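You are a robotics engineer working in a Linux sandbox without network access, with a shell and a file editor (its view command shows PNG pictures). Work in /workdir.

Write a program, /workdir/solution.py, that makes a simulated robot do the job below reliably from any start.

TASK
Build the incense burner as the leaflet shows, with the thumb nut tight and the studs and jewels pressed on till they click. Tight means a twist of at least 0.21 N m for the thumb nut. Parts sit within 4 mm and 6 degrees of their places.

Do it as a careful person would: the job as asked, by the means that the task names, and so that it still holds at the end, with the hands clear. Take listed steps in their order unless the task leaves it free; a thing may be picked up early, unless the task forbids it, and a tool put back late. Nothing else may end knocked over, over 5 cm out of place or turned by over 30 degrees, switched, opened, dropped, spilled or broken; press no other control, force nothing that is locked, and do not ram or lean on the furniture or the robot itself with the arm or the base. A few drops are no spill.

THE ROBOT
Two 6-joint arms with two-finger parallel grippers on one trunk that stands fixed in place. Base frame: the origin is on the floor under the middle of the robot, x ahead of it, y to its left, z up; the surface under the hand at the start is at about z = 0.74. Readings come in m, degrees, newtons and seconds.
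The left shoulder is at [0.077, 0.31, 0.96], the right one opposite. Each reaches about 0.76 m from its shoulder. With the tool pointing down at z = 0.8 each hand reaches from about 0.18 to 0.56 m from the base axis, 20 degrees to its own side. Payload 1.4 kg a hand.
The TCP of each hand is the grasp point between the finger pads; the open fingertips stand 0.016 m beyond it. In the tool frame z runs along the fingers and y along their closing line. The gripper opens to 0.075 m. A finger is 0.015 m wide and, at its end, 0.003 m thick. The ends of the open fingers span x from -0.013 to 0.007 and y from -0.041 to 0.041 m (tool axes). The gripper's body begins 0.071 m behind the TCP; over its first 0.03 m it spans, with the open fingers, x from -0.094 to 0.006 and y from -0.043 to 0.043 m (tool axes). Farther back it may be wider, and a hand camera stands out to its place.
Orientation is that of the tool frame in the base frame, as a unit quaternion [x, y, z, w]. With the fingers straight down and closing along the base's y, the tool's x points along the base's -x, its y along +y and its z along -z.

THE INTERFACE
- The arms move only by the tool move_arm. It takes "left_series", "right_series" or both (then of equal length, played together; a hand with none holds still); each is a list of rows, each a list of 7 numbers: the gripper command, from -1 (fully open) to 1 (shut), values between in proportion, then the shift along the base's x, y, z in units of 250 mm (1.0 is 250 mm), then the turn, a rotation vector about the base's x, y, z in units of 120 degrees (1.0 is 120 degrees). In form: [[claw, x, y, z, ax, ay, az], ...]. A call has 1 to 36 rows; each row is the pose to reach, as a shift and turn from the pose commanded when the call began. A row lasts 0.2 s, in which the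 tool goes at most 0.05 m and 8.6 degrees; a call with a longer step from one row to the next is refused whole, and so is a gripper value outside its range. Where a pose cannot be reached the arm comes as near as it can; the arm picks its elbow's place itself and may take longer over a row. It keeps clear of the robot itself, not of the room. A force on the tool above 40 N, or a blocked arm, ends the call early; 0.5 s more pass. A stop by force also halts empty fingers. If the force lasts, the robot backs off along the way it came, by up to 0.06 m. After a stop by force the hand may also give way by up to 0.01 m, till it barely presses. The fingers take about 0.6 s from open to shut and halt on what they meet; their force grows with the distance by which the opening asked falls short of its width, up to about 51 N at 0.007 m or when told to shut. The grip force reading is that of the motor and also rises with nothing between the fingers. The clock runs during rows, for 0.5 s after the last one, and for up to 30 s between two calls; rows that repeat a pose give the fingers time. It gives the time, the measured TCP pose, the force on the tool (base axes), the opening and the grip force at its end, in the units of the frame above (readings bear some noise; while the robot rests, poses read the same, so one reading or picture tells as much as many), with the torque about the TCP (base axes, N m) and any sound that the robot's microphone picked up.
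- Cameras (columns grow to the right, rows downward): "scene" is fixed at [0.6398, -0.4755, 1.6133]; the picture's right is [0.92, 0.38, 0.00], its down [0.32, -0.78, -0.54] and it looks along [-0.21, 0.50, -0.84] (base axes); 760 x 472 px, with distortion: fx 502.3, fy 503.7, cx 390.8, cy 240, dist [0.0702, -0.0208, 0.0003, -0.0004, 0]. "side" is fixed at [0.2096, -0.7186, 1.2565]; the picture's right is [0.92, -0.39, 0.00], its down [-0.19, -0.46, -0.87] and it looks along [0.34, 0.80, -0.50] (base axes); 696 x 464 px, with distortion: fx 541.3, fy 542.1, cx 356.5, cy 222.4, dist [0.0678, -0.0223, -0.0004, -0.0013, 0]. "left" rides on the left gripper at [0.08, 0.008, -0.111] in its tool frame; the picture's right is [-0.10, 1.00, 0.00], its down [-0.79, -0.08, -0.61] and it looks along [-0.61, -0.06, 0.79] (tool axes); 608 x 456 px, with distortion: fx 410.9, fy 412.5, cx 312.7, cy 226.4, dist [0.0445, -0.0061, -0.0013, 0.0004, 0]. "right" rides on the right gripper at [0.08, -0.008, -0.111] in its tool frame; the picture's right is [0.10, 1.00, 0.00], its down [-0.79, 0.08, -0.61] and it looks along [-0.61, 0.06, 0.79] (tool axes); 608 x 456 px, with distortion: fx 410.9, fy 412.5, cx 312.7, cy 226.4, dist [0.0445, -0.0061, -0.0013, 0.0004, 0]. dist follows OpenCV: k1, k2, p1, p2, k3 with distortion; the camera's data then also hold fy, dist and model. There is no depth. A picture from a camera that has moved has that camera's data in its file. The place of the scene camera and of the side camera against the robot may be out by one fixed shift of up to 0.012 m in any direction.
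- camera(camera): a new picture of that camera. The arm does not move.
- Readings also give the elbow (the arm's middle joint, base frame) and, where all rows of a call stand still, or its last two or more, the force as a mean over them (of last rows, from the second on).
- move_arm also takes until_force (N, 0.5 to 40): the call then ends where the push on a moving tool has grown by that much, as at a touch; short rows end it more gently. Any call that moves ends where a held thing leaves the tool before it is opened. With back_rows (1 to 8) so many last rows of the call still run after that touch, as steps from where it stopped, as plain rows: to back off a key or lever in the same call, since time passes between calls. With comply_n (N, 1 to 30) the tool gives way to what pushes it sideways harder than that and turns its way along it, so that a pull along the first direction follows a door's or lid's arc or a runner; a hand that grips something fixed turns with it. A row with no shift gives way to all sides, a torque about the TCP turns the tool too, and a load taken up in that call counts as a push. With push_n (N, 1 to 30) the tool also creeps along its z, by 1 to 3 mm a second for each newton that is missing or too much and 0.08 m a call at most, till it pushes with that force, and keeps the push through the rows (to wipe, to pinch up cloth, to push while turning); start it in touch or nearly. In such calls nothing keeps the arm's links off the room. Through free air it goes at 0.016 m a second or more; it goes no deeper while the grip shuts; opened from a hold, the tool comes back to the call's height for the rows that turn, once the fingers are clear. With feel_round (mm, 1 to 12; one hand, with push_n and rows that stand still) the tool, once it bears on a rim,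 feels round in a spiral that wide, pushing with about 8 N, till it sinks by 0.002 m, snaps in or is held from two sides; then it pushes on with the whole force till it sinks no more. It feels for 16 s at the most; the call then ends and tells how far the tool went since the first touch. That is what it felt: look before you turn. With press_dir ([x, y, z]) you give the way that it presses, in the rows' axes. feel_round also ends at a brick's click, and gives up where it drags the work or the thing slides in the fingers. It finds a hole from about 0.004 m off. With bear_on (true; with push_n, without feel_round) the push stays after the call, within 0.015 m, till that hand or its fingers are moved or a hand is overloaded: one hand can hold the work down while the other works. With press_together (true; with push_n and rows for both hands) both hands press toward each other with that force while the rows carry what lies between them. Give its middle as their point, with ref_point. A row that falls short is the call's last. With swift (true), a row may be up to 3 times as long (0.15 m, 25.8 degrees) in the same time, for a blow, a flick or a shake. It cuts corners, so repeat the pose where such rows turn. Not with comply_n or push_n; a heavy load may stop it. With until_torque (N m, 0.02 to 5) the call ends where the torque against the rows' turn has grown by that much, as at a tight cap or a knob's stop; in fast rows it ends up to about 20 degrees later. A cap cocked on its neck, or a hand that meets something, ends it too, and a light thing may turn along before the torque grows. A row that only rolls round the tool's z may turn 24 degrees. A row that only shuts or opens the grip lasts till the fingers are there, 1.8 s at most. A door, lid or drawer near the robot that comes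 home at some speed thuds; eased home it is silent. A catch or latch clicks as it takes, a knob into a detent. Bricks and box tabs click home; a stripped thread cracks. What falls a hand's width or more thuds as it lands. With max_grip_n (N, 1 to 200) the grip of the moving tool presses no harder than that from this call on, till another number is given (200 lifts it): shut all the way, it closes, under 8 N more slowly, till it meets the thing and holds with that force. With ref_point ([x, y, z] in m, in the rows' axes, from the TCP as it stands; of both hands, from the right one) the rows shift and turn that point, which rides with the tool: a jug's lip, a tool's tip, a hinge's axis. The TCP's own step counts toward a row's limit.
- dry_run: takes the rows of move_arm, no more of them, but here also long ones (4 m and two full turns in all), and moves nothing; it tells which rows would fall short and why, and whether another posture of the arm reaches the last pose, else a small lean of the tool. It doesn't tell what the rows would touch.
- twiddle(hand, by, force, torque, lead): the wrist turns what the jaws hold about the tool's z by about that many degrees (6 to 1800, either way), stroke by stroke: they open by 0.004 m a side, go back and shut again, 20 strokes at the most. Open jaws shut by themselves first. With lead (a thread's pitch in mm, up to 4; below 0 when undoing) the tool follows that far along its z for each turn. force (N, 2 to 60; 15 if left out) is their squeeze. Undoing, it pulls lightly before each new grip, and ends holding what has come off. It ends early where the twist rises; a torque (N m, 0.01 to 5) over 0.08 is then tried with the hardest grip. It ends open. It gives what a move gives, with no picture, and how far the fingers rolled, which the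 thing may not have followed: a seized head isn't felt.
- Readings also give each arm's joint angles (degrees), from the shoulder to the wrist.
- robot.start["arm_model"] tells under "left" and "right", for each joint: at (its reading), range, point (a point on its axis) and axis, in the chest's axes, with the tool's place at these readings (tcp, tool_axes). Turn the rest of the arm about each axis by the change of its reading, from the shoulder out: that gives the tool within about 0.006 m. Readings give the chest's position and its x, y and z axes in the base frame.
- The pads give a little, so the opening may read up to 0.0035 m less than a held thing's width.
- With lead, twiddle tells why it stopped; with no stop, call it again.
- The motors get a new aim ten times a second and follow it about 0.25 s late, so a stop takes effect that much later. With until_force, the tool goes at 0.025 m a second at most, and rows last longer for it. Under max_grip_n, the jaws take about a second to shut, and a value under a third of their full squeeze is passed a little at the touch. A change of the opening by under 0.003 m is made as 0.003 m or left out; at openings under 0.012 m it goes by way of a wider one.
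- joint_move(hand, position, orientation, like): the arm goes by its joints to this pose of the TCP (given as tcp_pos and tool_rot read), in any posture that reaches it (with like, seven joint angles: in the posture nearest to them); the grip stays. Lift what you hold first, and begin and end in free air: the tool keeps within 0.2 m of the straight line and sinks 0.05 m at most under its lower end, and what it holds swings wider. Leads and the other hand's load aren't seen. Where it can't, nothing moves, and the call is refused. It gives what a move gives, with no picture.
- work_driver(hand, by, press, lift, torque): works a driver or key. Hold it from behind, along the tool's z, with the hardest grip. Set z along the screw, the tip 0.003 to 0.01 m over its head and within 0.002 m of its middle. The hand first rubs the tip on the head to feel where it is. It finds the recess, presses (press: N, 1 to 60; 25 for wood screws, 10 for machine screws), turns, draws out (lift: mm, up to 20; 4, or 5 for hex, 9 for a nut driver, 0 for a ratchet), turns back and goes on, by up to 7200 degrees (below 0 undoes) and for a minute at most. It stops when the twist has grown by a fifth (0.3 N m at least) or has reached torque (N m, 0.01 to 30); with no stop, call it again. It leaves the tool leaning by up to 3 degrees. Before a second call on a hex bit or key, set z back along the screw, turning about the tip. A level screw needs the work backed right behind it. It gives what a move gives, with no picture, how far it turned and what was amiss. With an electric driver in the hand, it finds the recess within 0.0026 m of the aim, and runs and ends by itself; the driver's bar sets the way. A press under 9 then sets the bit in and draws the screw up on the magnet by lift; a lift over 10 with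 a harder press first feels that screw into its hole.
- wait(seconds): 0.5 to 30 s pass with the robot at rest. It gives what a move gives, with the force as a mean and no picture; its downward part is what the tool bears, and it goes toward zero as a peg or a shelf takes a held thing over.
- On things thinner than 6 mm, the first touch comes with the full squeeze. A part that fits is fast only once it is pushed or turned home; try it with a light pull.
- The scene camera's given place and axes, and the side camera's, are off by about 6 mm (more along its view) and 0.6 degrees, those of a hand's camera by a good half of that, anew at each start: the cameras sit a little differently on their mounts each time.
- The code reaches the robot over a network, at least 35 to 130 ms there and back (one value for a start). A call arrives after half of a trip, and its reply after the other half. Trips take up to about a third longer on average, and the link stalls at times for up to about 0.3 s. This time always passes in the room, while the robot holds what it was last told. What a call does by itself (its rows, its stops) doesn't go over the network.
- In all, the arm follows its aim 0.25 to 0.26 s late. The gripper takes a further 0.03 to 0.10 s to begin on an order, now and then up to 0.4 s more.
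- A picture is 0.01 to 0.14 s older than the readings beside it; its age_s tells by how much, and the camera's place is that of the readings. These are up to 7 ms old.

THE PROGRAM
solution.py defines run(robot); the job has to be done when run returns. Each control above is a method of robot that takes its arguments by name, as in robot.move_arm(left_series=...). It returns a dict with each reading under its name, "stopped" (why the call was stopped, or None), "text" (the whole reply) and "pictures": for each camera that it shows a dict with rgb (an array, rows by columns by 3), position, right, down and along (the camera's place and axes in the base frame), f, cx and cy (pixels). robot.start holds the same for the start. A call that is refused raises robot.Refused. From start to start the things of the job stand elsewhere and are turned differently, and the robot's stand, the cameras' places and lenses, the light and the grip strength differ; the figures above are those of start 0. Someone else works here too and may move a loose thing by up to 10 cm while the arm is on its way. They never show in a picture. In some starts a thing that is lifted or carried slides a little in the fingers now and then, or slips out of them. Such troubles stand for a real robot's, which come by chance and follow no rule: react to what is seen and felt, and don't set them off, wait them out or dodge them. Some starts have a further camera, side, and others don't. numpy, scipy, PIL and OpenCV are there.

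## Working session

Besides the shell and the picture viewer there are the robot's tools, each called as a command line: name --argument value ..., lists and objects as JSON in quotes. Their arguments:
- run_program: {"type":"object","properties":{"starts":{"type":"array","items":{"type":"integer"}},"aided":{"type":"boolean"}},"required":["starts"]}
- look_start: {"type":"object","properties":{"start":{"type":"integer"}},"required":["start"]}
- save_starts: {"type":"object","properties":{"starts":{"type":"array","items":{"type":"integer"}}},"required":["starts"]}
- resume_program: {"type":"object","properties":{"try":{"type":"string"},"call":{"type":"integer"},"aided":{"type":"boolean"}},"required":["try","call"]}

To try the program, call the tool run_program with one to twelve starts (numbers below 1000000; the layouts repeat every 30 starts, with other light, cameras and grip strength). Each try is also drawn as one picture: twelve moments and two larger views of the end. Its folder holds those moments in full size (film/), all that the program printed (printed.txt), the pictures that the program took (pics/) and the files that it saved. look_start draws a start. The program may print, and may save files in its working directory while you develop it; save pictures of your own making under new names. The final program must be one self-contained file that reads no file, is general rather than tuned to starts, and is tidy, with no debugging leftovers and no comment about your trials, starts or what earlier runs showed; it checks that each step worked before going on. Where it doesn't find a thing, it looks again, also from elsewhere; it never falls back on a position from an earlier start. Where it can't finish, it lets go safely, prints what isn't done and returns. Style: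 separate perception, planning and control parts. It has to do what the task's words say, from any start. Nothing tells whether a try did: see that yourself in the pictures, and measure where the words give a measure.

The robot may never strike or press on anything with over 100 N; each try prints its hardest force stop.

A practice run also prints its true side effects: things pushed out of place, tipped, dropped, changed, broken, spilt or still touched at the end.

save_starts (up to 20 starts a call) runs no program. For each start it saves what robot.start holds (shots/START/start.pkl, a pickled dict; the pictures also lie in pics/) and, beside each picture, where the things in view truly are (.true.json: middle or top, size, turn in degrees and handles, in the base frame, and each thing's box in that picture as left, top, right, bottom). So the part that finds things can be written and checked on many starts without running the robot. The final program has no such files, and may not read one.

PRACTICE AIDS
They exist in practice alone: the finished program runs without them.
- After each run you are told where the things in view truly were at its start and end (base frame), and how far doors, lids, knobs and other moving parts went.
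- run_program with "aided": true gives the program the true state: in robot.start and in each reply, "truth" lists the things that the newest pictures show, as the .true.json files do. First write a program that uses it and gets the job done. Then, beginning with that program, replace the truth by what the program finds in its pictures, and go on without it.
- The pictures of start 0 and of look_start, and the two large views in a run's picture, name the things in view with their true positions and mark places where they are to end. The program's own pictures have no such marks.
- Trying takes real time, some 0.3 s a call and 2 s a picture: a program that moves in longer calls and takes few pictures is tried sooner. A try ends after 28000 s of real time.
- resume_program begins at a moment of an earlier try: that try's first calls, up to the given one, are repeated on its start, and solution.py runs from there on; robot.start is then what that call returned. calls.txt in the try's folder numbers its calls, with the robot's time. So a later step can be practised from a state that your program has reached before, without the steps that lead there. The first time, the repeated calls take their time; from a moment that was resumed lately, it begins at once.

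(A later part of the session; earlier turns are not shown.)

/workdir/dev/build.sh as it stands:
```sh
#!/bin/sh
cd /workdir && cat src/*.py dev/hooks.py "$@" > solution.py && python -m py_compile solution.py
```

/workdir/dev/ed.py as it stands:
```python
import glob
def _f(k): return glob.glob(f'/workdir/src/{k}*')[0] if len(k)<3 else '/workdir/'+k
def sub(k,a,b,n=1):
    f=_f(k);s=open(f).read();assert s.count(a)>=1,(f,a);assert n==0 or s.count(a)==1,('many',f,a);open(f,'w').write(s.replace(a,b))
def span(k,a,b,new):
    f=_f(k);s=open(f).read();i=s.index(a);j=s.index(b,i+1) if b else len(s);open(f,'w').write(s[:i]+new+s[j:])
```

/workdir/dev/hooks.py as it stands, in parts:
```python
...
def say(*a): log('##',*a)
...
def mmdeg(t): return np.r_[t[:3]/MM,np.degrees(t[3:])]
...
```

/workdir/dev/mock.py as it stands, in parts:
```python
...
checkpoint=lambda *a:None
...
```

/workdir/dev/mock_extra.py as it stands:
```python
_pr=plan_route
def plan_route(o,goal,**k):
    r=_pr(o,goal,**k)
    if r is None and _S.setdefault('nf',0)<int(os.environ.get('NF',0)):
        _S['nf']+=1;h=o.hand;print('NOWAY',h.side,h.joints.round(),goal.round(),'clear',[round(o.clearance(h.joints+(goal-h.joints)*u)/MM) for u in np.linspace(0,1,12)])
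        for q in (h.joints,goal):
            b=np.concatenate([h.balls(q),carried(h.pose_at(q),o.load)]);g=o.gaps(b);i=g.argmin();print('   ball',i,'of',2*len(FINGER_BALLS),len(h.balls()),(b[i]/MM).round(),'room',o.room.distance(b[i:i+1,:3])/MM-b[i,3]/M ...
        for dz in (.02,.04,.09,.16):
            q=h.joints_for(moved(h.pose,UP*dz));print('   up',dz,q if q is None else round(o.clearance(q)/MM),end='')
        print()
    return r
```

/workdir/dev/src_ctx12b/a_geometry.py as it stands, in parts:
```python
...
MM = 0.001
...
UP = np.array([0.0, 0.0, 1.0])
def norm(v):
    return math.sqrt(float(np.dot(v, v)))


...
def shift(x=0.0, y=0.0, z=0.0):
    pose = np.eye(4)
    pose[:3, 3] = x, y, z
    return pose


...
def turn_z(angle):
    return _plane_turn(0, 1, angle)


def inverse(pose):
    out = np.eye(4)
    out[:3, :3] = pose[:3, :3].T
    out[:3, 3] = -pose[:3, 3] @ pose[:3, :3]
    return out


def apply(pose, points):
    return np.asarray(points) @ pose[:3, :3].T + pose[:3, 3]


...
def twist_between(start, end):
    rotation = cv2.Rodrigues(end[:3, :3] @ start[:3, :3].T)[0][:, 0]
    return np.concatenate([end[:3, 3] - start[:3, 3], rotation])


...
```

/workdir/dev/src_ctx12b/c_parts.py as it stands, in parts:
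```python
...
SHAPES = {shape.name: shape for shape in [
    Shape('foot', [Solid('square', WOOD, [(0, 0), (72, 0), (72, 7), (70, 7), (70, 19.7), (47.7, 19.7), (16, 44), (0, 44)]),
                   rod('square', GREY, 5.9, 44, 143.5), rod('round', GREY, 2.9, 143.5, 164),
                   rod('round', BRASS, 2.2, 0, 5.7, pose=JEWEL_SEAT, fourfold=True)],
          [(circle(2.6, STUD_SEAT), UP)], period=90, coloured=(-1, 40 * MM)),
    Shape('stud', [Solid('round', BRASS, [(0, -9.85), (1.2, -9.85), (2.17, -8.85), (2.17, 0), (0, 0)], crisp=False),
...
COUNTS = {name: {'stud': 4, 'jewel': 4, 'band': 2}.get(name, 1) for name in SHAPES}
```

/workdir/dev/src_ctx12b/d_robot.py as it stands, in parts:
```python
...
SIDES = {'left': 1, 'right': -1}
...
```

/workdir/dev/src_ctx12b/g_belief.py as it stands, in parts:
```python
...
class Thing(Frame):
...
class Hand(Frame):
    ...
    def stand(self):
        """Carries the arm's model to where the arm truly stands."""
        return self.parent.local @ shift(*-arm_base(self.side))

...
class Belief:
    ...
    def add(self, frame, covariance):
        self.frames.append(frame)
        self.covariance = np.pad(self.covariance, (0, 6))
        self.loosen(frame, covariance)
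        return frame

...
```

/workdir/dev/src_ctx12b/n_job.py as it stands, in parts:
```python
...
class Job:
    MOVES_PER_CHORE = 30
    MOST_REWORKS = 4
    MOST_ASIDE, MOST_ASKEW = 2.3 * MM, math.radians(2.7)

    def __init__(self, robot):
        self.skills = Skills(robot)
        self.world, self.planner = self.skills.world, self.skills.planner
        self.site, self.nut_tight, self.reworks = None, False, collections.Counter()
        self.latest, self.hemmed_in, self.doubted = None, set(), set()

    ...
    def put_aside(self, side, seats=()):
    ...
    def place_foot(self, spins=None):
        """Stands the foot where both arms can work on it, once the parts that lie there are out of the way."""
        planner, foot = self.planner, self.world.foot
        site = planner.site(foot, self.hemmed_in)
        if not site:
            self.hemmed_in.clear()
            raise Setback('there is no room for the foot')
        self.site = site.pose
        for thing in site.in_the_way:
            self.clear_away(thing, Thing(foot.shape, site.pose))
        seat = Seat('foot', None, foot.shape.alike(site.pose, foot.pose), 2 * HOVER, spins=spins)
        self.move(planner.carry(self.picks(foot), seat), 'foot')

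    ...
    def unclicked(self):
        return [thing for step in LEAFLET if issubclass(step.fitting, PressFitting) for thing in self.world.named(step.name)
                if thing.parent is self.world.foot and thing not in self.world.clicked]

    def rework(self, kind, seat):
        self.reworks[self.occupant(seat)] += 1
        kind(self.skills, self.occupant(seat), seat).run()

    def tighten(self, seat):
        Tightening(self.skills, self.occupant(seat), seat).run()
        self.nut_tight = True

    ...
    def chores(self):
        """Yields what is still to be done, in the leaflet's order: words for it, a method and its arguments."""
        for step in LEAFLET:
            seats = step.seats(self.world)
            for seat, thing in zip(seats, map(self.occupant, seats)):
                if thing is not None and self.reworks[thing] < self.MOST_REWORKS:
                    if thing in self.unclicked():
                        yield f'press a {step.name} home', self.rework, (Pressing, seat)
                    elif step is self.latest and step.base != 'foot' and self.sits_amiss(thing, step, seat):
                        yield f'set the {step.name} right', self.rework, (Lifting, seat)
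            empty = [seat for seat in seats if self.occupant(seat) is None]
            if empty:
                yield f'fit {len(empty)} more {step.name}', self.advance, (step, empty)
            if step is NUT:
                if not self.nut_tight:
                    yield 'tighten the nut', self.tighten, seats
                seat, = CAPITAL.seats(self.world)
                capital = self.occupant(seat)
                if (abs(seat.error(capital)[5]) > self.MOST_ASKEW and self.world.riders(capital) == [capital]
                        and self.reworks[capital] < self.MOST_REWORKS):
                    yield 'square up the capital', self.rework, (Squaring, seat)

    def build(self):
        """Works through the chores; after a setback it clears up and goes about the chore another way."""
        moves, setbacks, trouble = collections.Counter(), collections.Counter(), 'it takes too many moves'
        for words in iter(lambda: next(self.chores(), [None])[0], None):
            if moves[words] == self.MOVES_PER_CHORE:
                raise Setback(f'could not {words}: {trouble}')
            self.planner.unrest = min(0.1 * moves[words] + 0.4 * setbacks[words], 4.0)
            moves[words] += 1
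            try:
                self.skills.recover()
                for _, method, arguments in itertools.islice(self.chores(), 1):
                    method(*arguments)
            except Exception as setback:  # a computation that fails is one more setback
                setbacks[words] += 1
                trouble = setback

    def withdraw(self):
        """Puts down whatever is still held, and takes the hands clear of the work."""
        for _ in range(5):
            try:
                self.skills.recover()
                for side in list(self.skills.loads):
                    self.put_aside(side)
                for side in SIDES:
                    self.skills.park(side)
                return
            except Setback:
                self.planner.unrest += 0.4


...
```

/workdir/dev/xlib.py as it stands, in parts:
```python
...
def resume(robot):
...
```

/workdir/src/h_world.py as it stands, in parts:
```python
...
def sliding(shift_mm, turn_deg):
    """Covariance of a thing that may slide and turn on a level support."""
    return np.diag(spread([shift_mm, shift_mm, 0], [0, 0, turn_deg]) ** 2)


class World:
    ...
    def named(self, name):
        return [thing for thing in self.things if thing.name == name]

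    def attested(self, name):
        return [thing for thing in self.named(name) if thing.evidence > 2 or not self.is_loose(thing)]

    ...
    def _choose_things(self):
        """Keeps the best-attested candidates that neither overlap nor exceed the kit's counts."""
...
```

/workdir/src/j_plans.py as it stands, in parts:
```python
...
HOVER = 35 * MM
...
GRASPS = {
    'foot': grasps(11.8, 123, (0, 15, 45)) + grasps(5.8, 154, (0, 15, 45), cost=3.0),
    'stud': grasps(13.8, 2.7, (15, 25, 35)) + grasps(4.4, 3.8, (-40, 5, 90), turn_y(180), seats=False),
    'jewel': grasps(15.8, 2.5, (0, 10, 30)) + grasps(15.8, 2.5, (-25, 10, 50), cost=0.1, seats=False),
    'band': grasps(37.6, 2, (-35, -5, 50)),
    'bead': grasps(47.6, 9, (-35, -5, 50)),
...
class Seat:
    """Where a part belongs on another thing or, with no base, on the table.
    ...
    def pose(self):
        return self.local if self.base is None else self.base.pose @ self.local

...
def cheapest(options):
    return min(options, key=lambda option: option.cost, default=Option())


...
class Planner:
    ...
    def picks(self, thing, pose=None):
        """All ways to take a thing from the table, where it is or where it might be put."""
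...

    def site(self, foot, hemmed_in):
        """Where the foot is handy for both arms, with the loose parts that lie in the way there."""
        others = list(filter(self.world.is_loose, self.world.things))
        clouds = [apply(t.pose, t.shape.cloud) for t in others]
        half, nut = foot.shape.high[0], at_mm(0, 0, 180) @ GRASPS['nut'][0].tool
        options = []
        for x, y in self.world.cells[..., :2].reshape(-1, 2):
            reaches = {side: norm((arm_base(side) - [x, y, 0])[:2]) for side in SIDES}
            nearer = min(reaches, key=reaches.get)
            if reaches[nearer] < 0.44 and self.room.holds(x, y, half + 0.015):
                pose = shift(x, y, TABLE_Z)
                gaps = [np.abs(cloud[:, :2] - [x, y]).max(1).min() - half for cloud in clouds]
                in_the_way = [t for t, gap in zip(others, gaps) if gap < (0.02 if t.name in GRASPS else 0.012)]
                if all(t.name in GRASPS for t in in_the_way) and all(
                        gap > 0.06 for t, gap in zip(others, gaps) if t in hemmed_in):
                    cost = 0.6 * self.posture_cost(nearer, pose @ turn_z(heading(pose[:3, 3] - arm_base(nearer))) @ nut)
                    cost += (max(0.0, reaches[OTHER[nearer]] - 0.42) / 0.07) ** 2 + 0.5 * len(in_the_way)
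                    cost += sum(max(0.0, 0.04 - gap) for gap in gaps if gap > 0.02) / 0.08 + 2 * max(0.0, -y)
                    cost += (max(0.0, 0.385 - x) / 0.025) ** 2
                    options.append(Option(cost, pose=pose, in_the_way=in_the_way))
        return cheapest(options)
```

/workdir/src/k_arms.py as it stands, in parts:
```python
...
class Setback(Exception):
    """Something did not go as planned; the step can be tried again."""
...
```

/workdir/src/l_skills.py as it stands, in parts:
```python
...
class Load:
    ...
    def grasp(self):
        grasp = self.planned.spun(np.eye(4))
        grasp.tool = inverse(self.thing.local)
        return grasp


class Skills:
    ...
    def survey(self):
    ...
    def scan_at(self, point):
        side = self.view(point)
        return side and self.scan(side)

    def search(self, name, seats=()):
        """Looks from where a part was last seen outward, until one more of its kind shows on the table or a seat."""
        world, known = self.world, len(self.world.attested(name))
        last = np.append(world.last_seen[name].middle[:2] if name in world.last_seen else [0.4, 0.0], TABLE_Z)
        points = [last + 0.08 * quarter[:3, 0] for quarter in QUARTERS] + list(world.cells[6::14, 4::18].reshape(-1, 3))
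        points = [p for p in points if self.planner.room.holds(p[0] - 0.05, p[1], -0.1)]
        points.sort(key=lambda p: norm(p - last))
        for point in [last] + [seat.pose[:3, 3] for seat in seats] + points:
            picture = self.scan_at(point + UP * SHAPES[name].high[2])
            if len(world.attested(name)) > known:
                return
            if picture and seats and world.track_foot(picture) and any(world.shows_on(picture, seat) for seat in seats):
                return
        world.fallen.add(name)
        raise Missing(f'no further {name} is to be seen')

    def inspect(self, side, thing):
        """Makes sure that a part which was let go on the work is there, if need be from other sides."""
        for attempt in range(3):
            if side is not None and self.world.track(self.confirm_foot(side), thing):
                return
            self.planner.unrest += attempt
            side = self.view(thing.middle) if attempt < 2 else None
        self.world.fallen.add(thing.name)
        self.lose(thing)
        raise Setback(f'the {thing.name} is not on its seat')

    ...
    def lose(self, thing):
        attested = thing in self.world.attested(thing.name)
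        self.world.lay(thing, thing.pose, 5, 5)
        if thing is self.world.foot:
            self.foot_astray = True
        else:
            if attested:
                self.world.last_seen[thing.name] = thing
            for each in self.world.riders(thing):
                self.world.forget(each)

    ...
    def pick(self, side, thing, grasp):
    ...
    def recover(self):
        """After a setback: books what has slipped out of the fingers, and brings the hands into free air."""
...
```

```bash
cd /workdir; PYTHONPATH=dev python - <<'E'
from ed import *
sub('l','''        world, known = self.world, len(self.world.attested(name))
''','''        world, known = self.world, set(self.world.attested(name))
''')
sub('l','''            if len(world.attested(name)) > known:
''','''            if len(known) == COUNTS[name] or not known.issuperset(world.attested(name)):
''')
sub('l','''        attested = thing in self.world.attested(thing.name)
''','''        if thing in self.world.attested(thing.name):
            self.world.last_seen[thing.name] = thing
''')
sub('l','''            if attested:
                self.world.last_seen[thing.name] = thing
''','')
sub('l','''    def inspect(self, side, thing):''','''    def take_stock(self):
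        """Looks for every part whose place is not known."""
        for name in GRASPS:
            if len(self.world.attested(name)) < COUNTS[name]:
                with contextlib.suppress(Missing):
                    self.search(name)

    def inspect(self, side, thing):''')
sub('j','''    def site(self, foot, hemmed_in):''','''    def is_clear(self, foot, pose):
        """Whether no loose part lies where the foot would stand."""
        return all(np.abs(apply(inverse(pose) @ t.pose, t.shape.cloud)[:, :2]).max(1).min() > foot.shape.high[0] + 5 * MM
                   for t in filter(self.world.is_loose, self.world.things))

    def site(self, foot, hemmed_in):''')
sub('n','''        site = planner.site(foot, self.hemmed_in)
''','''        self.skills.take_stock()
        site = planner.site(foot, self.hemmed_in)
''')
sub('n','''        seat = Seat('foot', None,''','''        if norm((foot.pose - site.pose)[:3, 3]) > 0.05:
            self.skills.scan_at(site.pose[:3, 3] + UP * HOVER)
        if not planner.is_clear(foot, site.pose):
            raise Setback('the place for the foot is not clear')
        seat = Seat('foot', None,''')
sub('n','''    def rework(self, kind, seat):
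''','''    def empty_hands(self):
        for side in list(self.skills.loads):
            self.put_aside(side)

    def rework(self, kind, seat):
        self.empty_hands()
''')
sub('n','''    def tighten(self, seat):
''','''    def tighten(self, seat):
        self.empty_hands()
''')
sub('n','''                for side in list(self.skills.loads):
                    self.put_aside(side)
                for side in SIDES:''','''                self.empty_hands()
                for side in SIDES:''')
sub('n','''                        and self.reworks[capital] < self.MOST_REWORKS):''','''                        and not self.skills.loads and self.reworks[capital] < self.MOST_REWORKS):''')
sub('n','if moves[words] == self.MOVES_PER_CHORE','if moves[words] >= self.MOVES_PER_CHORE')
sub('n','''                setbacks[words] += 1
''','''                moves[words] += self.MOVES_PER_SEARCH * isinstance(setback, Missing)
                setbacks[words] += 1
''')
sub('n','''    MOVES_PER_CHORE = 30
''','''    MOVES_PER_CHORE, MOVES_PER_SEARCH = 30, 5
''')
E
cat > dev/x8.py <<'E'
def experiment(robot):
    if robot.start['t']>1: job=resume(robot)[0]
    else: job=Job(robot);job.skills.survey()
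    try: job.build();say('ALL DONE');print('built',[t.name for t in job.unclicked()])
    except Setback as e: say('GAVE UP');print('gave up',e)
    job.withdraw();checkpoint((job,),'end')
E
python dev/mock.py 'runs/043_start23[12]/cp/003*'
```

```text
043_start231 ok calls 587 cpu 45 moves 27 {}
043_start232 ok calls 586 cpu 30 moves 28 {}
```

```bash
cd /workdir; PYTHONPATH=dev python - <<'E'
from ed import *
sub('n','''    def empty_hands(self):
        for side in list(self.skills.loads):
            self.put_aside(side)

    def rework(self, kind, seat):
        self.empty_hands()
''','''    def may_rework(self, thing):
        return not self.skills.loads and self.reworks[thing] < self.MOST_REWORKS

    def rework(self, kind, seat):
''')
sub('n','''    def tighten(self, seat):
        self.empty_hands()
''','''    def tighten(self, seat):
''')
sub('n','''                self.empty_hands()
                for side in SIDES:''','''                for side in list(self.skills.loads):
                    self.put_aside(side)
                for side in SIDES:''')
sub('n','''and not self.skills.loads and self.reworks[capital] < self.MOST_REWORKS):''','''and self.may_rework(capital)):''')
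sub('n','''thing is not None and self.reworks[thing] < self.MOST_REWORKS:''','''thing is not None and self.may_rework(thing):''')
E
cat > dev/x9.py <<'E'
def experiment(robot):
    robot.start['pictures']={n:robot.camera(camera=n)['pictures'][n] for n in ('left','right','scene','side')}
    global SURVEY_POSTURES
    SURVEY_POSTURES=SURVEY_POSTURES[[0,2,4]]
    job=Job(robot);sk=job.skills;w=job.world
    se=Skills.search;Skills.search=lambda *a:None
    try: sk.survey()
    except IndexError: pass
    Skills.search=se
    if not w.named('foot'):
        t=w.belief.add(Thing(SHAPES['foot'],shift(.374,-.027,.74)@turn_z(2)),sliding(5,3));t.evidence=50;w.candidates.append(t);w._choose_things();w.foot=t
    w.fallen.add('grate');w.last_seen['grate']=Thing(SHAPES['grate'],shift(.33,-.3,.74))
    for i in range(8):
        try:
            sk.recover()
            if not w.attested('grate'): sk.search('grate')
            g=w.named('grate')[0];say('grate',g.pose[:3,3]/MM,g.pose[:3,2]*57)
            p=cheapest(job.picks(g));say(p.cost)
            sk.pick(p.side,g,p.grasp);say('PICKED',mmdeg(twist_between(inverse(p.grasp.tool),g.local)));job.put_aside(p.side);break
        except Setback: job.planner.unrest+=.5
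E
dev/build.sh dev/xlib.py dev/x9.py; sed -n 1170,1173p runs/044_start239/calls.txt
```

```text
1170 1673.1 s move_arm
1171 1674.7 s move_arm
1172 1674.8 s camera
1173 1678.2 s move_arm
```

resume_program --try "044_start239" --call 1171

```text
start 239: the program ran to its end; ended at 1729 s after 45 calls; force stops 0; side effects: none; picture: runs/045_start239/film.png
truly, at the start (base frame, m): burner foot middle [0.5, -0.082, 0.822], turned -90.0 degrees; brass band middle [0.305, -0.071, 0.745], turned -85.0 degrees; turned bead middle [0.443, 0.054, 0.756], turned 97.0 degrees; brass band middle [0.476, -0.266, 0.745], turned 169.0 degrees; flared neck middle [0.532, 0.323, 0.752], turned 53.0 degrees; square capital middle [0.573, 0.104, 0.753], turned -178.0 degrees; thick washer middle [0.492, 0.15, 0.743], turned -117.0 degrees; burner body middle [0.629, -0.23, 0.79], turned 133.0 degrees; brass liner middle [0.672, -0.418, 0.758], turned 102.0 degrees; iron grate middle [0.316, -0.366, 0.75], turned 95.0 degrees; pierced lid middle [0.326, -0.19, 0.766], turned 101.0 degrees; thumb nut middle [0.436, 0.13, 0.747], turned 44.0 degrees; brass corner stud middle [0.436, -0.181, 0.749], turned 163.0 degrees; red jewel middle [0.517, -0.179, 0.746], turned 1.0 degrees; brass corner stud middle [0.387, -0.061, 0.749], turned 141.0 degrees; red jewel middle [0.375, 0.056, 0.746], turned -111.0 degrees
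truly, at the end (base frame, m): burner foot middle [0.374, -0.027, 0.822], turned 2.0 degrees; brass band middle [0.374, -0.025, 0.789], turned 139.0 degrees; turned bead middle [0.374, -0.027, 0.81], turned -21.0 degrees; square capital middle [0.374, -0.027, 0.872], turned 91.0 degrees; burner body middle [0.375, -0.026, 0.919], turned -88.0 degrees; brass liner middle [0.374, -0.026, 0.944], turned 92.0 degrees; iron grate middle [0.327, -0.536, 0.75], turned 67.0 degrees; pierced lid middle [0.326, -0.19, 0.766], turned 101.0 degrees; brass corner stud middle [0.433, -0.083, 0.762], turned 146.0 degrees; red jewel middle [0.375, -0.064, 0.776], turned -8.0 degrees; brass corner stud middle [0.314, 0.03, 0.761], turned -32.0 degrees; brass corner stud middle [0.43, 0.033, 0.761], turned 156.0 degrees; red jewel middle [0.411, -0.025, 0.776], turned -122.0 degrees; brass corner stud middle [0.317, -0.086, 0.761], turned -159.0 degrees; red jewel middle [0.336, -0.028, 0.776], turned -25.0 degrees; stud block middle [0.395, -0.282, 0.746], turned -90.0 degrees
```

```bash
cd /workdir; grep -v nudge runs/045_start239/log.txt | grep '##\|grate' | cut -c1-170 | tail -32
```

```text
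[25] ## survey [('lid', 7), ('foot', 2)] ['stud', 'jewel', 'band', 'bead', 'neck', 'capital', 'washer', 'nut', 'body', 'liner']
[25] ## grate [ 355.3 -341.4  740.3] [-0.1  0.  57. ]
[25] ## 0.02760322930928178
[28]     fit right grate n188 sup 0.43 surprise 1.1 [ 0.4 -1.4 -1.5 -0.2 -0.  -0. ]
[28]     fit right grate n188 sup 0.43 surprise 1.0 [ 0.4 -1.5 -1.4 -0.2 -0.  -0. ]
[28]     fit right grate n186 sup 0.65 surprise 2.4 [ -1.1  -1.5   6.1  -0.3 -19.1   0. ]
[28]     fit right grate n186 sup 0.66 surprise 0.1 [-0.1 -0.   0.1  0.   0.   0. ]
[31]     fit right grate n191 sup 0.63 surprise 1.7 [ 0.7  1.1  1.6  0.6 -0.   0.2]
[31]     fit right grate n191 sup 0.64 surprise 1.1 [1.  1.2 1.4 0.8 0.  0.3]
[31]     fit right grate n191 sup 0.65 surprise 0.5 [-0.1  1.1  1.9  0.8  0.6  0.3]
[34]     fit right grate n151 sup 0.65 surprise 1.3 [-0.2  0.   0.9 -0.1  0.6 -0. ]
[34]     fit right grate n148 sup 0.66 surprise 0.6 [-1.   0.   1.2 -0.2  1.  -0.1]
[36]     fit right grate n151 sup 0.65 surprise 1.0 [-0.7 -0.   0.3 -0.1  0.3 -0. ]
[36]     fit right grate n151 sup 0.64 surprise 1.0 [-2.1 -0.1  0.8 -0.2  0.7 -0.1]
[36] ## PICKED [-1.2  0.  -0.2  0.1  1.2 -0.1]
[36] ## lay grate right [ 316. -536.  766.] lie 0
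[38]     fit right grate n151 sup 0.70 surprise 1.1 [-0.6  0.5  0.5  0.  -0.  -0. ]
[40]     fit right grate n148 sup 0.64 surprise 0.9 [-0.5  0.5  0.5  0.  -0.   0. ]
[40]     fit right grate n156 sup 0.64 surprise 0.9 [-1.   0.8  1.   0.3 -0.3  0. ]
[45]     fit right grate n190 sup 0.65 surprise 1.7 [-1.2  3.3  3.6 -0.7 -0.3  0. ]
[45]     fit right grate n190 sup 0.66 surprise 1.8 [-1.2  3.3  3.6 -0.9 -0.5  0. ]
[45]     fit right grate n189 sup 0.70 surprise 0.7 [-0.6  2.7  2.5 -2.2 -1.7  0. ]
```

```bash
cd /workdir; cp -r src dev/src_ctx12c; dev/build.sh dev/xlib.py dev/x8.py; python dev/mock.py 'runs/043_start228/cp/003*'
```

```text
043_start228 ok calls 573 cpu 33 moves 25 {}
```

run_program --starts '[245,246,247,248,249,250,251,252,253,254,255,256]'

```text
start 245: the program ran to its end; ended at 1729 s after 1184 calls; force stops 0; side effects: none; picture: runs/046_start245/film.png
truly, at the start (base frame, m): burner foot middle [0.5, 0.118, 0.822], turned -90.0 degrees; brass band middle [0.659, 0.391, 0.745], turned 154.0 degrees; turned bead middle [0.312, 0.304, 0.756], turned 53.0 degrees; brass band middle [0.613, 0.075, 0.745], turned -153.0 degrees; flared neck middle [0.501, 0.487, 0.752], turned 89.0 degrees; square capital middle [0.585, 0.272, 0.753], turned -178.0 degrees; thick washer middle [0.593, 0.355, 0.743], turned 9.0 degrees; burner body middle [0.532, -0.063, 0.79], turned 103.0 degrees; brass liner middle [0.601, -0.252, 0.758], turned -30.0 degrees; iron grate middle [0.439, -0.216, 0.75], turned 107.0 degrees; pierced lid middle [0.321, -0.116, 0.766], turned 76.0 degrees; thumb nut middle [0.359, 0.18, 0.747], turned 43.0 degrees; brass corner stud middle [0.621, 0.151, 0.749], turned -109.0 degrees; red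 jewel middle [0.343, 0.383, 0.746], turned 44.0 degrees; brass corner stud middle [0.359, 0.113, 0.749], turned 125.0 degrees; red jewel middle [0.483, 0.377, 0.746], turned -125.0 degrees
truly, at the end (base frame, m): burner foot middle [0.37, 0.085, 0.822], turned -177.0 degrees; burner body middle [0.372, 0.085, 0.919], turned -177.0 degrees; brass liner middle [0.371, 0.085, 0.944], turned 93.0 degrees; iron grate middle [0.37, 0.084, 0.94], turned 155.0 degrees; pierced lid middle [0.371, 0.084, 0.981], turned 93.0 degrees; thumb nut middle [0.37, 0.085, 0.899], turned 14.0 degrees; brass corner stud middle [0.315, 0.025, 0.761], turned -144.0 degrees; red jewel middle [0.372, 0.048, 0.776], turned 103.0 degrees; brass corner stud middle [0.31, 0.14, 0.761], turned 72.0 degrees; brass corner stud middle [0.431, 0.03, 0.762], turned -76.0 degrees; stud block middle [0.395, -0.082, 0.746], turned -90.0 degrees
built []

start 246: the program ran to its end; ended at 1560 s after 1088 calls; force stops 0; side effects: none; picture: runs/046_start246/film.png
truly, at the start (base frame, m): burner foot middle [0.487, 0.085, 0.822], turned -101.0 degrees; brass band middle [0.521, 0.39, 0.745], turned 130.0 degrees; turned bead middle [0.354, 0.12, 0.756], turned 42.0 degrees; brass band middle [0.621, 0.116, 0.745], turned -24.0 degrees; flared neck middle [0.373, 0.439, 0.752], turned 134.0 degrees; square capital middle [0.6, 0.248, 0.753], turned -148.0 degrees; thick washer middle [0.458, 0.369, 0.743], turned 72.0 degrees; burner body middle [0.604, -0.108, 0.79], turned -16.0 degrees; brass liner middle [0.592, -0.37, 0.758], turned -123.0 degrees; iron grate middle [0.303, -0.246, 0.75], turned 19.0 degrees; pierced lid middle [0.467, -0.069, 0.766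], turned 117.0 degrees; thumb nut middle [0.592, 0.413, 0.747], turned -12.0 degrees; brass corner stud middle [0.494, 0.305, 0.749], turned 112.0 degrees; red jewel middle [0.653, 0.35, 0.746], turned 153.0 degrees; brass corner stud middle [0.501, -0.179, 0.749], turned -14.0 degrees; red jewel middle [0.632, -0.008, 0.746], turned 52.0 degrees
truly, at the end (base frame, m): burner foot middle [0.372, 0.06, 0.822], turned -180.0 degrees; square capital middle [0.372, 0.06, 0.872], turned -179.0 degrees; burner body middle [0.373, 0.061, 0.919], turned 1.0 degrees; brass liner middle [0.373, 0.061, 0.944], turned 1.0 degrees; iron grate middle [0.372, 0.06, 0.94], turned 125.0 degrees; pierced lid middle [0.371, 0.061, 0.981], turned 91.0 degrees; thumb nut middle [0.372, 0.06, 0.899], turned -36.0 degrees; brass corner stud middle [0.314, 0.002, 0.761], turned 58.0 degrees; red jewel middle [0.372, 0.023, 0.776], turned 23.0 degrees; brass corner stud middle [0.313, 0.118, 0.762], turned 56.0 degrees; brass corner stud middle [0.429, 0.119, 0.761], turned 13.0 degrees; red jewel middle [0.409, 0.06, 0.776], turned -148.0 degrees; brass corner stud middle [0.43, 0.003, 0.762], turned -18.0 degrees; red jewel middle [0.334, 0.06, 0.776], turned -1.0 degrees; stud block middle [0.395, -0.132, 0.746], turned -90.0 degrees
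built []

start 247: the program ran to its end; ended at 1630 s after 1119 calls; force stops 0; side effects: none; picture: runs/046_start247/film.png
truly, at the start (base frame, m): burner foot middle [0.5, 0.018, 0.822], turned -90.0 degrees; brass band middle [0.441, 0.268, 0.745], turned -133.0 degrees; turned bead middle [0.53, 0.139, 0.756], turned 32.0 degrees; brass band middle [0.421, 0.15, 0.745], turned 145.0 degrees; flared neck middle [0.473, 0.369, 0.752], turned 53.0 degrees; square capital middle [0.555, 0.253, 0.753], turned -62.0 degrees; thick washer middle [0.668, -0.02, 0.743], turned -11.0 degrees; burner body middle [0.589, -0.153, 0.79], turned 39.0 degrees; brass liner middle [0.485, -0.413, 0.758], turned 26.0 degrees; iron grate middle [0.298, -0.175, 0.75], turned 103.0 degrees; pierced lid middle [0.475, -0.158, 0.766], turned -166.0 degrees; thumb nut middle [0.351, 0.127, 0.747], turned -65.0 degrees; brass corner stud middle [0.612, -0.338, 0.749], turned 106.0 degrees; red jewel middle [0.329, 0.245, 0.746], turned 113.0 degrees; brass corner stud middle [0.459, -0.244, 0.749], turned 149.0 degrees; red jewel middle [0.391, 0.064, 0.746], turned -79.0 degrees
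truly, at the end (base frame, m): burner foot middle [0.365, -0.01, 0.822], turned 0.0 degrees; turned bead middle [0.365, -0.009, 0.81], turned 174.0 degrees; brass band middle [0.365, -0.01, 0.789], turned -50.0 degrees; square capital middle [0.365, -0.01, 0.872], turned -90.0 degrees; thick washer middle [0.365, -0.01, 0.888], turned 6.0 degrees; burner body middle [0.366, -0.009, 0.919], turned 90.0 degrees; brass liner middle [0.366, -0.01, 0.944], turned 0.0 degrees; iron grate middle [0.365, -0.01, 0.94], turned 57.0 degrees; pierced lid middle [0.365, -0.011, 0.981], turned 180.0 degrees; thumb nut middle [0.365, -0.01, 0.899], turned -96.0 degrees; brass corner stud middle [0.307, -0.068, 0.762], turned 146.0 degrees; red jewel middle [0.327, -0.01, 0.776], turned -171.0 degrees; brass corner stud middle [0.307, 0.048, 0.761], turned 104.0 degrees; red jewel middle [0.402, -0.01, 0.776], turned 13.0 degrees; brass corner stud middle [0.423, 0.048, 0.761], turned -168.0 degrees; red jewel middle [0.365, -0.048, 0.776], turned 155.0 degrees
built []

start 248: the program ran to its end; ended at 1426 s after 736 calls; force stops 0; side effects: none; picture: runs/046_start248/film.png
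truly, at the start (base frame, m): burner foot middle [0.481, 0.083, 0.822], turned -5.0 degrees; brass band middle [0.348, 0.294, 0.745], turned 11.0 degrees; turned bead middle [0.219, 0.284, 0.756], turned -17.0 degrees; brass band middle [0.432, 0.377, 0.745], turned 82.0 degrees; flared neck middle [0.608, 0.402, 0.752], turned -74.0 degrees; square capital middle [0.449, 0.244, 0.753], turned -67.0 degrees; thick washer middle [0.352, 0.192, 0.743], turned -64.0 degrees; burner body middle [0.421, -0.163, 0.79], turned 2.0 degrees; brass liner middle [0.6, -0.293, 0.758], turned -112.0 degrees; iron grate middle [0.229, -0.252, 0.75], turned 27.0 degrees; pierced lid middle [0.436, -0.272, 0.766], turned -50.0 degrees; thumb nut middle [0.607, 0.32, 0.747], turned -87.0 degrees; brass corner stud middle [0.213, 0.023, 0.749], turned 106.0 degrees; red jewel middle [0.223, 0.398, 0.746], turned 16.0 degrees; brass corner stud middle [0.352, -0.163, 0.747], turned -19.0 degrees; red jewel middle [0.256, 0.08, 0.746], turned -177.0 degrees
truly, at the end (base frame, m): burner foot middle [0.282, 0.106, 0.822], turned -9.0 degrees; brass band middle [0.348, 0.294, 0.745], turned 11.0 degrees; turned bead middle [0.219, 0.284, 0.756], turned -17.0 degrees; brass band middle [0.432, 0.377, 0.745], turned 82.0 degrees; flared neck middle [0.608, 0.402, 0.752], turned -74.0 degrees; square capital middle [0.449, 0.244, 0.753], turned -67.0 degrees; thick washer middle [0.354, 0.393, 0.743], turned -34.0 degrees; burner body middle [0.421, -0.163, 0.79], turned 2.0 degrees; brass liner middle [0.598, -0.299, 0.758], turned -105.0 degrees; iron grate middle [0.234, -0.186, 0.75], turned 10.0 degrees; pierced lid middle [0.436, -0.272, 0.766], turned -50.0 degrees; thumb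 nut middle [0.597, 0.335, 0.747], turned -66.0 degrees; brass corner stud middle [0.636, 0.037, 0.725], turned -30.0 degrees; red jewel middle [0.223, 0.398, 0.746], turned 16.0 degrees; brass corner stud middle [0.086, 0.205, 0.055], turned 72.0 degrees; red jewel middle [0.198, 0.084, 0.746], turned 153.0 degrees
gave up could not fit 2 more stud: no further stud is to be seen

start 249: the program ran to its end; ended at 1560 s after 1063 calls; force stops 0; side effects: none; picture: runs/046_start249/film.png
truly, at the start (base frame, m): burner foot middle [0.532, 0.075, 0.822], turned 72.0 degrees; brass band middle [0.328, 0.464, 0.745], turned -146.0 degrees; turned bead middle [0.425, 0.387, 0.756], turned -173.0 degrees; brass band middle [0.584, 0.482, 0.745], turned 14.0 degrees; flared neck middle [0.656, 0.347, 0.752], turned 65.0 degrees; square capital middle [0.582, 0.231, 0.753], turned -105.0 degrees; thick washer middle [0.439, 0.231, 0.743], turned 123.0 degrees; burner body middle [0.643, -0.101, 0.79], turned -105.0 degrees; brass liner middle [0.605, -0.319, 0.758], turned -39.0 degrees; iron grate middle [0.479, -0.246, 0.75], turned 95.0 degrees; pierced lid middle [0.487, -0.345, 0.766], turned -153.0 degrees; thumb nut middle [0.524, 0.341, 0.747], turned 148.0 degrees; brass corner stud middle [0.488, -0.039, 0.749], turned 180.0 degrees; red jewel middle [0.429, 0.321, 0.746], turned 170.0 degrees; brass corner stud middle [0.398, 0.066, 0.749], turned -49.0 degrees; red jewel middle [0.295, 0.222, 0.746], turned -143.0 degrees
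truly, at the end (base frame, m): burner foot middle [0.358, 0.033, 0.822], turned -1.0 degrees; brass band middle [0.36, 0.033, 0.789], turned 63.0 degrees; turned bead middle [0.359, 0.033, 0.81], turned 36.0 degrees; brass band middle [0.357, 0.033, 0.831], turned -17.0 degrees; square capital middle [0.358, 0.033, 0.872], turned -91.0 degrees; thick washer middle [0.358, 0.032, 0.888], turned 83.0 degrees; burner body middle [0.36, 0.033, 0.919], turned -1.0 degrees; brass liner middle [0.359, 0.033, 0.944], turned 89.0 degrees; iron grate middle [0.359, 0.032, 0.94], turned 140.0 degrees; pierced lid middle [0.358, 0.032, 0.981], turned -91.0 degrees; thumb nut middle [0.358, 0.033, 0.899], turned 90.0 degrees; brass corner stud middle [0.418, 0.09, 0.761], turned -79.0 degrees; red jewel middle [0.396, 0.032, 0.776], turned 56.0 degrees; brass corner stud middle [0.299, -0.024, 0.761], turned 87.0 degrees; brass corner stud middle [0.302, 0.092, 0.761], turned 9.0 degrees; red jewel middle [0.321, 0.034, 0.776], turned 19.0 degrees
built []

start 250: the program ran to its end; ended at 2279 s after 1633 calls; force stops 1, the hardest at 42 N; side effects: none; picture: runs/046_start250/film.png
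truly, at the start (base frame, m): burner foot middle [0.5, -0.082, 0.822], turned -90.0 degrees; brass band middle [0.34, -0.023, 0.745], turned 128.0 degrees; turned bead middle [0.554, 0.081, 0.756], turned -21.0 degrees; brass band middle [0.633, -0.125, 0.745], turned 76.0 degrees; flared neck middle [0.566, 0.341, 0.752], turned -92.0 degrees; square capital middle [0.681, 0.286, 0.753], turned -156.0 degrees; thick washer middle [0.681, 0.077, 0.743], turned -121.0 degrees; burner body middle [0.622, -0.218, 0.79], turned 12.0 degrees; brass liner middle [0.764, -0.397, 0.758], turned -96.0 degrees; iron grate middle [0.581, -0.501, 0.75], turned -115.0 degrees; pierced lid middle [0.485, -0.285, 0.766], turned 152.0 degrees; thumb nut middle [0.461, 0.079, 0.747], turned -160.0 degrees; brass corner stud middle [0.275, -0.325, 0.749], turned -153.0 degrees; red jewel middle [0.34, -0.128, 0.746], turned -131.0 degrees; brass corner stud middle [0.341, -0.203, 0.749], turned 68.0 degrees; red jewel middle [0.621, 0.018, 0.746], turned -170.0 degrees
truly, at the end (base frame, m): burner foot middle [0.371, 0.04, 0.822], turned -90.0 degrees; square capital middle [0.371, 0.04, 0.872], turned 91.0 degrees; thick washer middle [0.371, 0.04, 0.888], turned -163.0 degrees; burner body middle [0.373, 0.04, 0.919], turned 91.0 degrees; brass liner middle [0.371, 0.04, 0.944], turned -89.0 degrees; iron grate middle [0.371, 0.04, 0.94], turned -39.0 degrees; pierced lid middle [0.371, 0.039, 0.981], turned -179.0 degrees; thumb nut middle [0.371, 0.04, 0.899], turned -171.0 degrees; brass corner stud middle [0.313, -0.018, 0.761], turned -100.0 degrees; red jewel middle [0.334, 0.04, 0.776], turned 132.0 degrees; brass corner stud middle [0.313, 0.098, 0.761], turned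 -102.0 degrees; brass corner stud middle [0.429, -0.018, 0.762], turned -69.0 degrees; red jewel middle [0.409, 0.04, 0.776], turned 82.0 degrees; brass corner stud middle [0.429, 0.098, 0.762], turned -5.0 degrees; red jewel middle [0.371, 0.002, 0.776], turned 15.0 degrees; stud block middle [0.395, -0.282, 0.746], turned -90.0 degrees
built []

start 251: the program ran to its end; ended at 1914 s after 1289 calls; force stops 0; side effects: none; picture: runs/046_start251/film.png
truly, at the start (base frame, m): burner foot middle [0.472, -0.036, 0.822], turned -105.0 degrees; brass band middle [0.387, 0.103, 0.745], turned -106.0 degrees; turned bead middle [0.479, 0.182, 0.756], turned 87.0 degrees; brass band middle [0.607, 0.335, 0.745], turned 76.0 degrees; flared neck middle [0.476, 0.273, 0.752], turned 175.0 degrees; square capital middle [0.57, 0.222, 0.753], turned -3.0 degrees; thick washer middle [0.654, 0.261, 0.743], turned 160.0 degrees; burner body middle [0.629, -0.229, 0.79], turned -20.0 degrees; brass liner middle [0.63, -0.366, 0.758], turned 165.0 degrees; iron grate middle [0.609, -0.108, 0.75], turned -10.0 degrees; pierced lid middle [0.518, -0.235, 0.766], turned 85.0 degrees; thumb nut middle [0.399, 0.268, 0.747], turned -38.0 degrees; brass corner stud middle [0.466, 0.118, 0.749], turned -138.0 degrees; red jewel middle [0.64, 0.034, 0.746], turned 115.0 degrees; brass corner stud middle [0.5, 0.088, 0.749], turned 106.0 degrees; red jewel middle [0.349, -0.327, 0.746], turned -2.0 degrees
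truly, at the end (base frame, m): burner foot middle [0.385, 0.037, 0.822], turned 179.0 degrees; brass band middle [0.385, 0.037, 0.789], turned -30.0 degrees; turned bead middle [0.385, 0.037, 0.81], turned -171.0 degrees; brass band middle [0.385, 0.038, 0.831], turned 42.0 degrees; flared neck middle [0.385, 0.037, 0.848], turned 136.0 degrees; square capital middle [0.385, 0.037, 0.872], turned -1.0 degrees; thick washer middle [0.385, 0.037, 0.888], turned 105.0 degrees; burner body middle [0.384, 0.038, 0.919], turned -1.0 degrees; brass liner middle [0.384, 0.038, 0.944], turned -91.0 degrees; iron grate middle [0.384, 0.039, 0.94], turned -9.0 degrees; pierced lid middle [0.383, 0.037, 0.981], turned 88.0 degrees; thumb nut middle [0.385, 0.037, 0.899], turned -77.0 degrees; brass corner stud middle [0.327, 0.096, 0.761], turned -110.0 degrees; red jewel middle [0.384, 0.0, 0.776], turned 17.0 degrees; brass corner stud middle [0.326, -0.02, 0.761], turned 168.0 degrees; red jewel middle [0.422, 0.037, 0.776], turned -51.0 degrees
built []

start 252: the program ran to its end; ended at 1558 s after 1084 calls; force stops 0; side effects: none; picture: runs/046_start252/film.png
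truly, at the start (base frame, m): burner foot middle [0.5, 0.018, 0.822], turned -90.0 degrees; brass band middle [0.473, -0.176, 0.745], turned 30.0 degrees; turned bead middle [0.401, 0.245, 0.756], turned -101.0 degrees; brass band middle [0.322, -0.067, 0.745], turned 89.0 degrees; flared neck middle [0.713, 0.318, 0.752], turned 110.0 degrees; square capital middle [0.625, 0.158, 0.753], turned -101.0 degrees; thick washer middle [0.326, 0.041, 0.743], turned 178.0 degrees; burner body middle [0.605, -0.146, 0.79], turned -102.0 degrees; brass liner middle [0.595, -0.265, 0.758], turned 97.0 degrees; iron grate middle [0.574, -0.42, 0.75], turned 134.0 degrees; pierced lid middle [0.629, 0.011, 0.766], turned -159.0 degrees; thumb nut middle [0.506, 0.188, 0.747], turned -10.0 degrees; brass corner stud middle [0.482, 0.123, 0.749], turned -6.0 degrees; red jewel middle [0.533, 0.331, 0.746], turned -166.0 degrees; brass corner stud middle [0.358, -0.003, 0.749], turned 50.0 degrees; red jewel middle [0.402, -0.054, 0.746], turned 120.0 degrees
truly, at the end (base frame, m): burner foot middle [0.367, 0.067, 0.822], turned -179.0 degrees; turned bead middle [0.368, 0.067, 0.81], turned 141.0 degrees; brass band middle [0.367, 0.067, 0.789], turned -121.0 degrees; square capital middle [0.367, 0.067, 0.872], turned -89.0 degrees; thick washer middle [0.368, 0.067, 0.888], turned 157.0 degrees; burner body middle [0.367, 0.067, 0.919], turned -89.0 degrees; brass liner middle [0.367, 0.067, 0.944], turned -178.0 degrees; iron grate middle [0.367, 0.067, 0.94], turned -149.0 degrees; pierced lid middle [0.367, 0.067, 0.981], turned -178.0 degrees; thumb nut middle [0.367, 0.067, 0.899], turned -100.0 degrees; brass corner stud middle [0.31, 0.008, 0.761], turned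 131.0 degrees; brass corner stud middle [0.426, 0.01, 0.762], turned 79.0 degrees; red jewel middle [0.405, 0.067, 0.776], turned 62.0 degrees; brass corner stud middle [0.308, 0.124, 0.761], turned -34.0 degrees; red jewel middle [0.368, 0.029, 0.776], turned 92.0 degrees; stud block middle [0.395, -0.182, 0.746], turned -90.0 degrees
built []

start 253: the program ran to its end; ended at 1687 s after 1165 calls; force stops 0; side effects: none; picture: runs/046_start253/film.png
truly, at the start (base frame, m): burner foot middle [0.5, 0.018, 0.822], turned -90.0 degrees; brass band middle [0.56, 0.15, 0.745], turned -133.0 degrees; turned bead middle [0.381, 0.25, 0.756], turned 134.0 degrees; brass band middle [0.608, 0.387, 0.745], turned -63.0 degrees; flared neck middle [0.596, 0.27, 0.752], turned -157.0 degrees; square capital middle [0.451, 0.432, 0.753], turned 85.0 degrees; thick washer middle [0.353, 0.145, 0.743], turned -39.0 degrees; burner body middle [0.623, -0.167, 0.79], turned -83.0 degrees; brass liner middle [0.588, -0.313, 0.758], turned 100.0 degrees; iron grate middle [0.319, -0.226, 0.75], turned 117.0 degrees; pierced lid middle [0.438, -0.362, 0.766], turned -85.0 degrees; thumb nut middle [0.375, 0.328, 0.747], turned 5.0 degrees; brass corner stud middle [0.614, 0.084, 0.749], turned 110.0 degrees; red jewel middle [0.605, 0.013, 0.746], turned 29.0 degrees; brass corner stud middle [0.499, -0.27, 0.749], turned -25.0 degrees; red jewel middle [0.658, -0.059, 0.746], turned -76.0 degrees
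truly, at the end (base frame, m): burner foot middle [0.362, -0.012, 0.822], turned -1.0 degrees; brass band middle [0.361, -0.012, 0.789], turned 47.0 degrees; turned bead middle [0.361, -0.011, 0.81], turned -3.0 degrees; brass band middle [0.361, -0.012, 0.831], turned -109.0 degrees; square capital middle [0.362, -0.012, 0.872], turned 89.0 degrees; burner body middle [0.363, -0.014, 0.919], turned -91.0 degrees; brass liner middle [0.362, -0.013, 0.944], turned 179.0 degrees; iron grate middle [0.362, -0.013, 0.94], turned 131.0 degrees; pierced lid middle [0.362, -0.013, 0.981], turned -1.0 degrees; thumb nut middle [0.362, -0.012, 0.899], turned -46.0 degrees; brass corner stud middle [0.302, -0.069, 0.761], turned -45.0 degrees; red jewel middle [0.362, 0.025, 0.776], turned 82.0 degrees; brass corner stud middle [0.305, 0.047, 0.761], turned 32.0 degrees; red jewel middle [0.361, -0.05, 0.776], turned -39.0 degrees; brass corner stud middle [0.421, 0.044, 0.761], turned 39.0 degrees; red jewel middle [0.324, -0.011, 0.776], turned 95.0 degrees
built []

start 254: the program ran to its end; ended at 1582 s after 1088 calls; force stops 0; side effects: none; picture: runs/046_start254/film.png
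truly, at the start (base frame, m): burner foot middle [0.5, 0.068, 0.822], turned -90.0 degrees; brass band middle [0.549, 0.289, 0.745], turned -155.0 degrees; turned bead middle [0.319, 0.404, 0.756], turned 169.0 degrees; brass band middle [0.417, 0.266, 0.745], turned 1.0 degrees; flared neck middle [0.359, 0.162, 0.752], turned 53.0 degrees; square capital middle [0.499, 0.47, 0.753], turned 12.0 degrees; thick washer middle [0.489, 0.205, 0.743], turned -5.0 degrees; burner body middle [0.608, -0.087, 0.79], turned -84.0 degrees; brass liner middle [0.503, -0.324, 0.758], turned 79.0 degrees; iron grate middle [0.636, -0.22, 0.75], turned -148.0 degrees; pierced lid middle [0.488, -0.092, 0.766], turned -95.0 degrees; thumb nut middle [0.518, 0.378, 0.747], turned 53.0 degrees; brass corner stud middle [0.469, -0.209, 0.749], turned -178.0 degrees; red jewel middle [0.388, -0.015, 0.746], turned -27.0 degrees; brass corner stud middle [0.653, 0.092, 0.749], turned 51.0 degrees; red jewel middle [0.606, 0.073, 0.746], turned -5.0 degrees
truly, at the end (base frame, m): burner foot middle [0.363, 0.04, 0.822], turned -180.0 degrees; brass band middle [0.364, 0.04, 0.831], turned -169.0 degrees; turned bead middle [0.363, 0.039, 0.81], turned -169.0 degrees; brass band middle [0.363, 0.04, 0.789], turned -149.0 degrees; flared neck middle [0.363, 0.039, 0.848], turned 43.0 degrees; square capital middle [0.363, 0.04, 0.872], turned 1.0 degrees; thick washer middle [0.363, 0.039, 0.888], turned -31.0 degrees; burner body middle [0.363, 0.041, 0.919], turned -89.0 degrees; brass liner middle [0.362, 0.04, 0.944], turned -178.0 degrees; iron grate middle [0.362, 0.039, 0.94], turned -86.0 degrees; pierced lid middle [0.362, 0.04, 0.981], turned -88.0 degrees; thumb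 nut middle [0.363, 0.04, 0.899], turned 0.0 degrees; brass corner stud middle [0.305, 0.097, 0.761], turned -113.0 degrees; red jewel middle [0.401, 0.04, 0.776], turned -113.0 degrees; brass corner stud middle [0.421, -0.018, 0.762], turned 11.0 degrees; red jewel middle [0.363, 0.077, 0.776], turned 56.0 degrees
built []

start 255: the program ran to its end; ended at 1697 s after 1197 calls; force stops 0; side effects: none; picture: runs/046_start255/film.png
truly, at the start (base frame, m): burner foot middle [0.5, -0.032, 0.822], turned -90.0 degrees; brass band middle [0.371, -0.012, 0.745], turned 37.0 degrees; turned bead middle [0.629, 0.247, 0.756], turned -35.0 degrees; brass band middle [0.355, 0.068, 0.745], turned 93.0 degrees; flared neck middle [0.316, 0.274, 0.752], turned 95.0 degrees; square capital middle [0.562, 0.11, 0.753], turned -106.0 degrees; thick washer middle [0.509, 0.2, 0.743], turned -104.0 degrees; burner body middle [0.642, -0.252, 0.79], turned 4.0 degrees; brass liner middle [0.485, -0.428, 0.758], turned -170.0 degrees; iron grate middle [0.523, -0.278, 0.75], turned 27.0 degrees; pierced lid middle [0.306, -0.125, 0.766], turned 84.0 degrees; thumb nut middle [0.569, 0.365, 0.747], turned 124.0 degrees; brass corner stud middle [0.4, 0.134, 0.749], turned -54.0 degrees; red jewel middle [0.643, 0.074, 0.746], turned -31.0 degrees; brass corner stud middle [0.296, -0.185, 0.749], turned 52.0 degrees; red jewel middle [0.5, -0.131, 0.746], turned 60.0 degrees
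truly, at the end (base frame, m): burner foot middle [0.369, 0.051, 0.822], turned 90.0 degrees; brass band middle [0.369, 0.051, 0.789], turned -142.0 degrees; turned bead middle [0.37, 0.051, 0.81], turned -80.0 degrees; square capital middle [0.369, 0.051, 0.872], turned -90.0 degrees; burner body middle [0.37, 0.05, 0.919], turned -1.0 degrees; brass liner middle [0.37, 0.05, 0.944], turned -90.0 degrees; pierced lid middle [0.369, 0.051, 0.981], turned 90.0 degrees; thumb nut middle [0.369, 0.051, 0.899], turned 48.0 degrees; brass corner stud middle [0.428, 0.108, 0.761], turned -130.0 degrees; red jewel middle [0.369, 0.013, 0.776], turned -71.0 degrees; brass corner stud middle [0.312, 0.109, 0.761], turned -81.0 degrees; red jewel middle [0.369, 0.088, 0.776], turned 170.0 degrees; brass corner stud middle [0.427, -0.008, 0.761], turned -6.0 degrees; red jewel middle [0.332, 0.051, 0.776], turned 175.0 degrees; brass corner stud middle [0.311, -0.007, 0.761], turned 153.0 degrees; red jewel middle [0.407, 0.051, 0.776], turned 161.0 degrees
built []

start 256: the program ran to its end; ended at 1558 s after 1089 calls; force stops 0; side effects: none; picture: runs/046_start256/film.png
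truly, at the start (base frame, m): burner foot middle [0.5, 0.018, 0.822], turned -90.0 degrees; brass band middle [0.542, 0.468, 0.745], turned -167.0 degrees; turned bead middle [0.372, 0.202, 0.756], turned 17.0 degrees; brass band middle [0.34, 0.386, 0.745], turned 153.0 degrees; flared neck middle [0.632, 0.404, 0.752], turned 2.0 degrees; square capital middle [0.616, 0.199, 0.753], turned -121.0 degrees; thick washer middle [0.366, 0.269, 0.743], turned -127.0 degrees; burner body middle [0.599, -0.129, 0.79], turned 117.0 degrees; brass liner middle [0.65, -0.308, 0.758], turned -173.0 degrees; iron grate middle [0.488, -0.229, 0.75], turned 19.0 degrees; pierced lid middle [0.635, -0.007, 0.766], turned 47.0 degrees; thumb nut middle [0.504, 0.292, 0.747], turned 99.0 degrees; brass corner stud middle [0.425, -0.312, 0.749], turned 38.0 degrees; red jewel middle [0.342, 0.13, 0.746], turned 178.0 degrees; brass corner stud middle [0.383, 0.01, 0.749], turned -175.0 degrees; red jewel middle [0.489, 0.194, 0.746], turned -40.0 degrees
truly, at the end (base frame, m): burner foot middle [0.359, 0.023, 0.822], turned 179.0 degrees; brass band middle [0.359, 0.023, 0.831], turned 165.0 degrees; turned bead middle [0.36, 0.023, 0.81], turned -101.0 degrees; brass band middle [0.359, 0.022, 0.789], turned 3.0 degrees; square capital middle [0.359, 0.023, 0.872], turned -90.0 degrees; burner body middle [0.359, 0.024, 0.919], turned -180.0 degrees; brass liner middle [0.358, 0.023, 0.944], turned -180.0 degrees; iron grate middle [0.357, 0.022, 0.94], turned 63.0 degrees; pierced lid middle [0.357, 0.022, 0.981], turned 90.0 degrees; thumb nut middle [0.359, 0.023, 0.899], turned 90.0 degrees; brass corner stud middle [0.3, -0.035, 0.761], turned 33.0 degrees; red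 jewel middle [0.321, 0.023, 0.776], turned -159.0 degrees; brass corner stud middle [0.416, -0.036, 0.762], turned 123.0 degrees; red jewel middle [0.358, -0.015, 0.776], turned 117.0 degrees; brass corner stud middle [0.417, 0.08, 0.761], turned 116.0 degrees; red jewel middle [0.396, 0.022, 0.776], turned 96.0 degrees
built []
```

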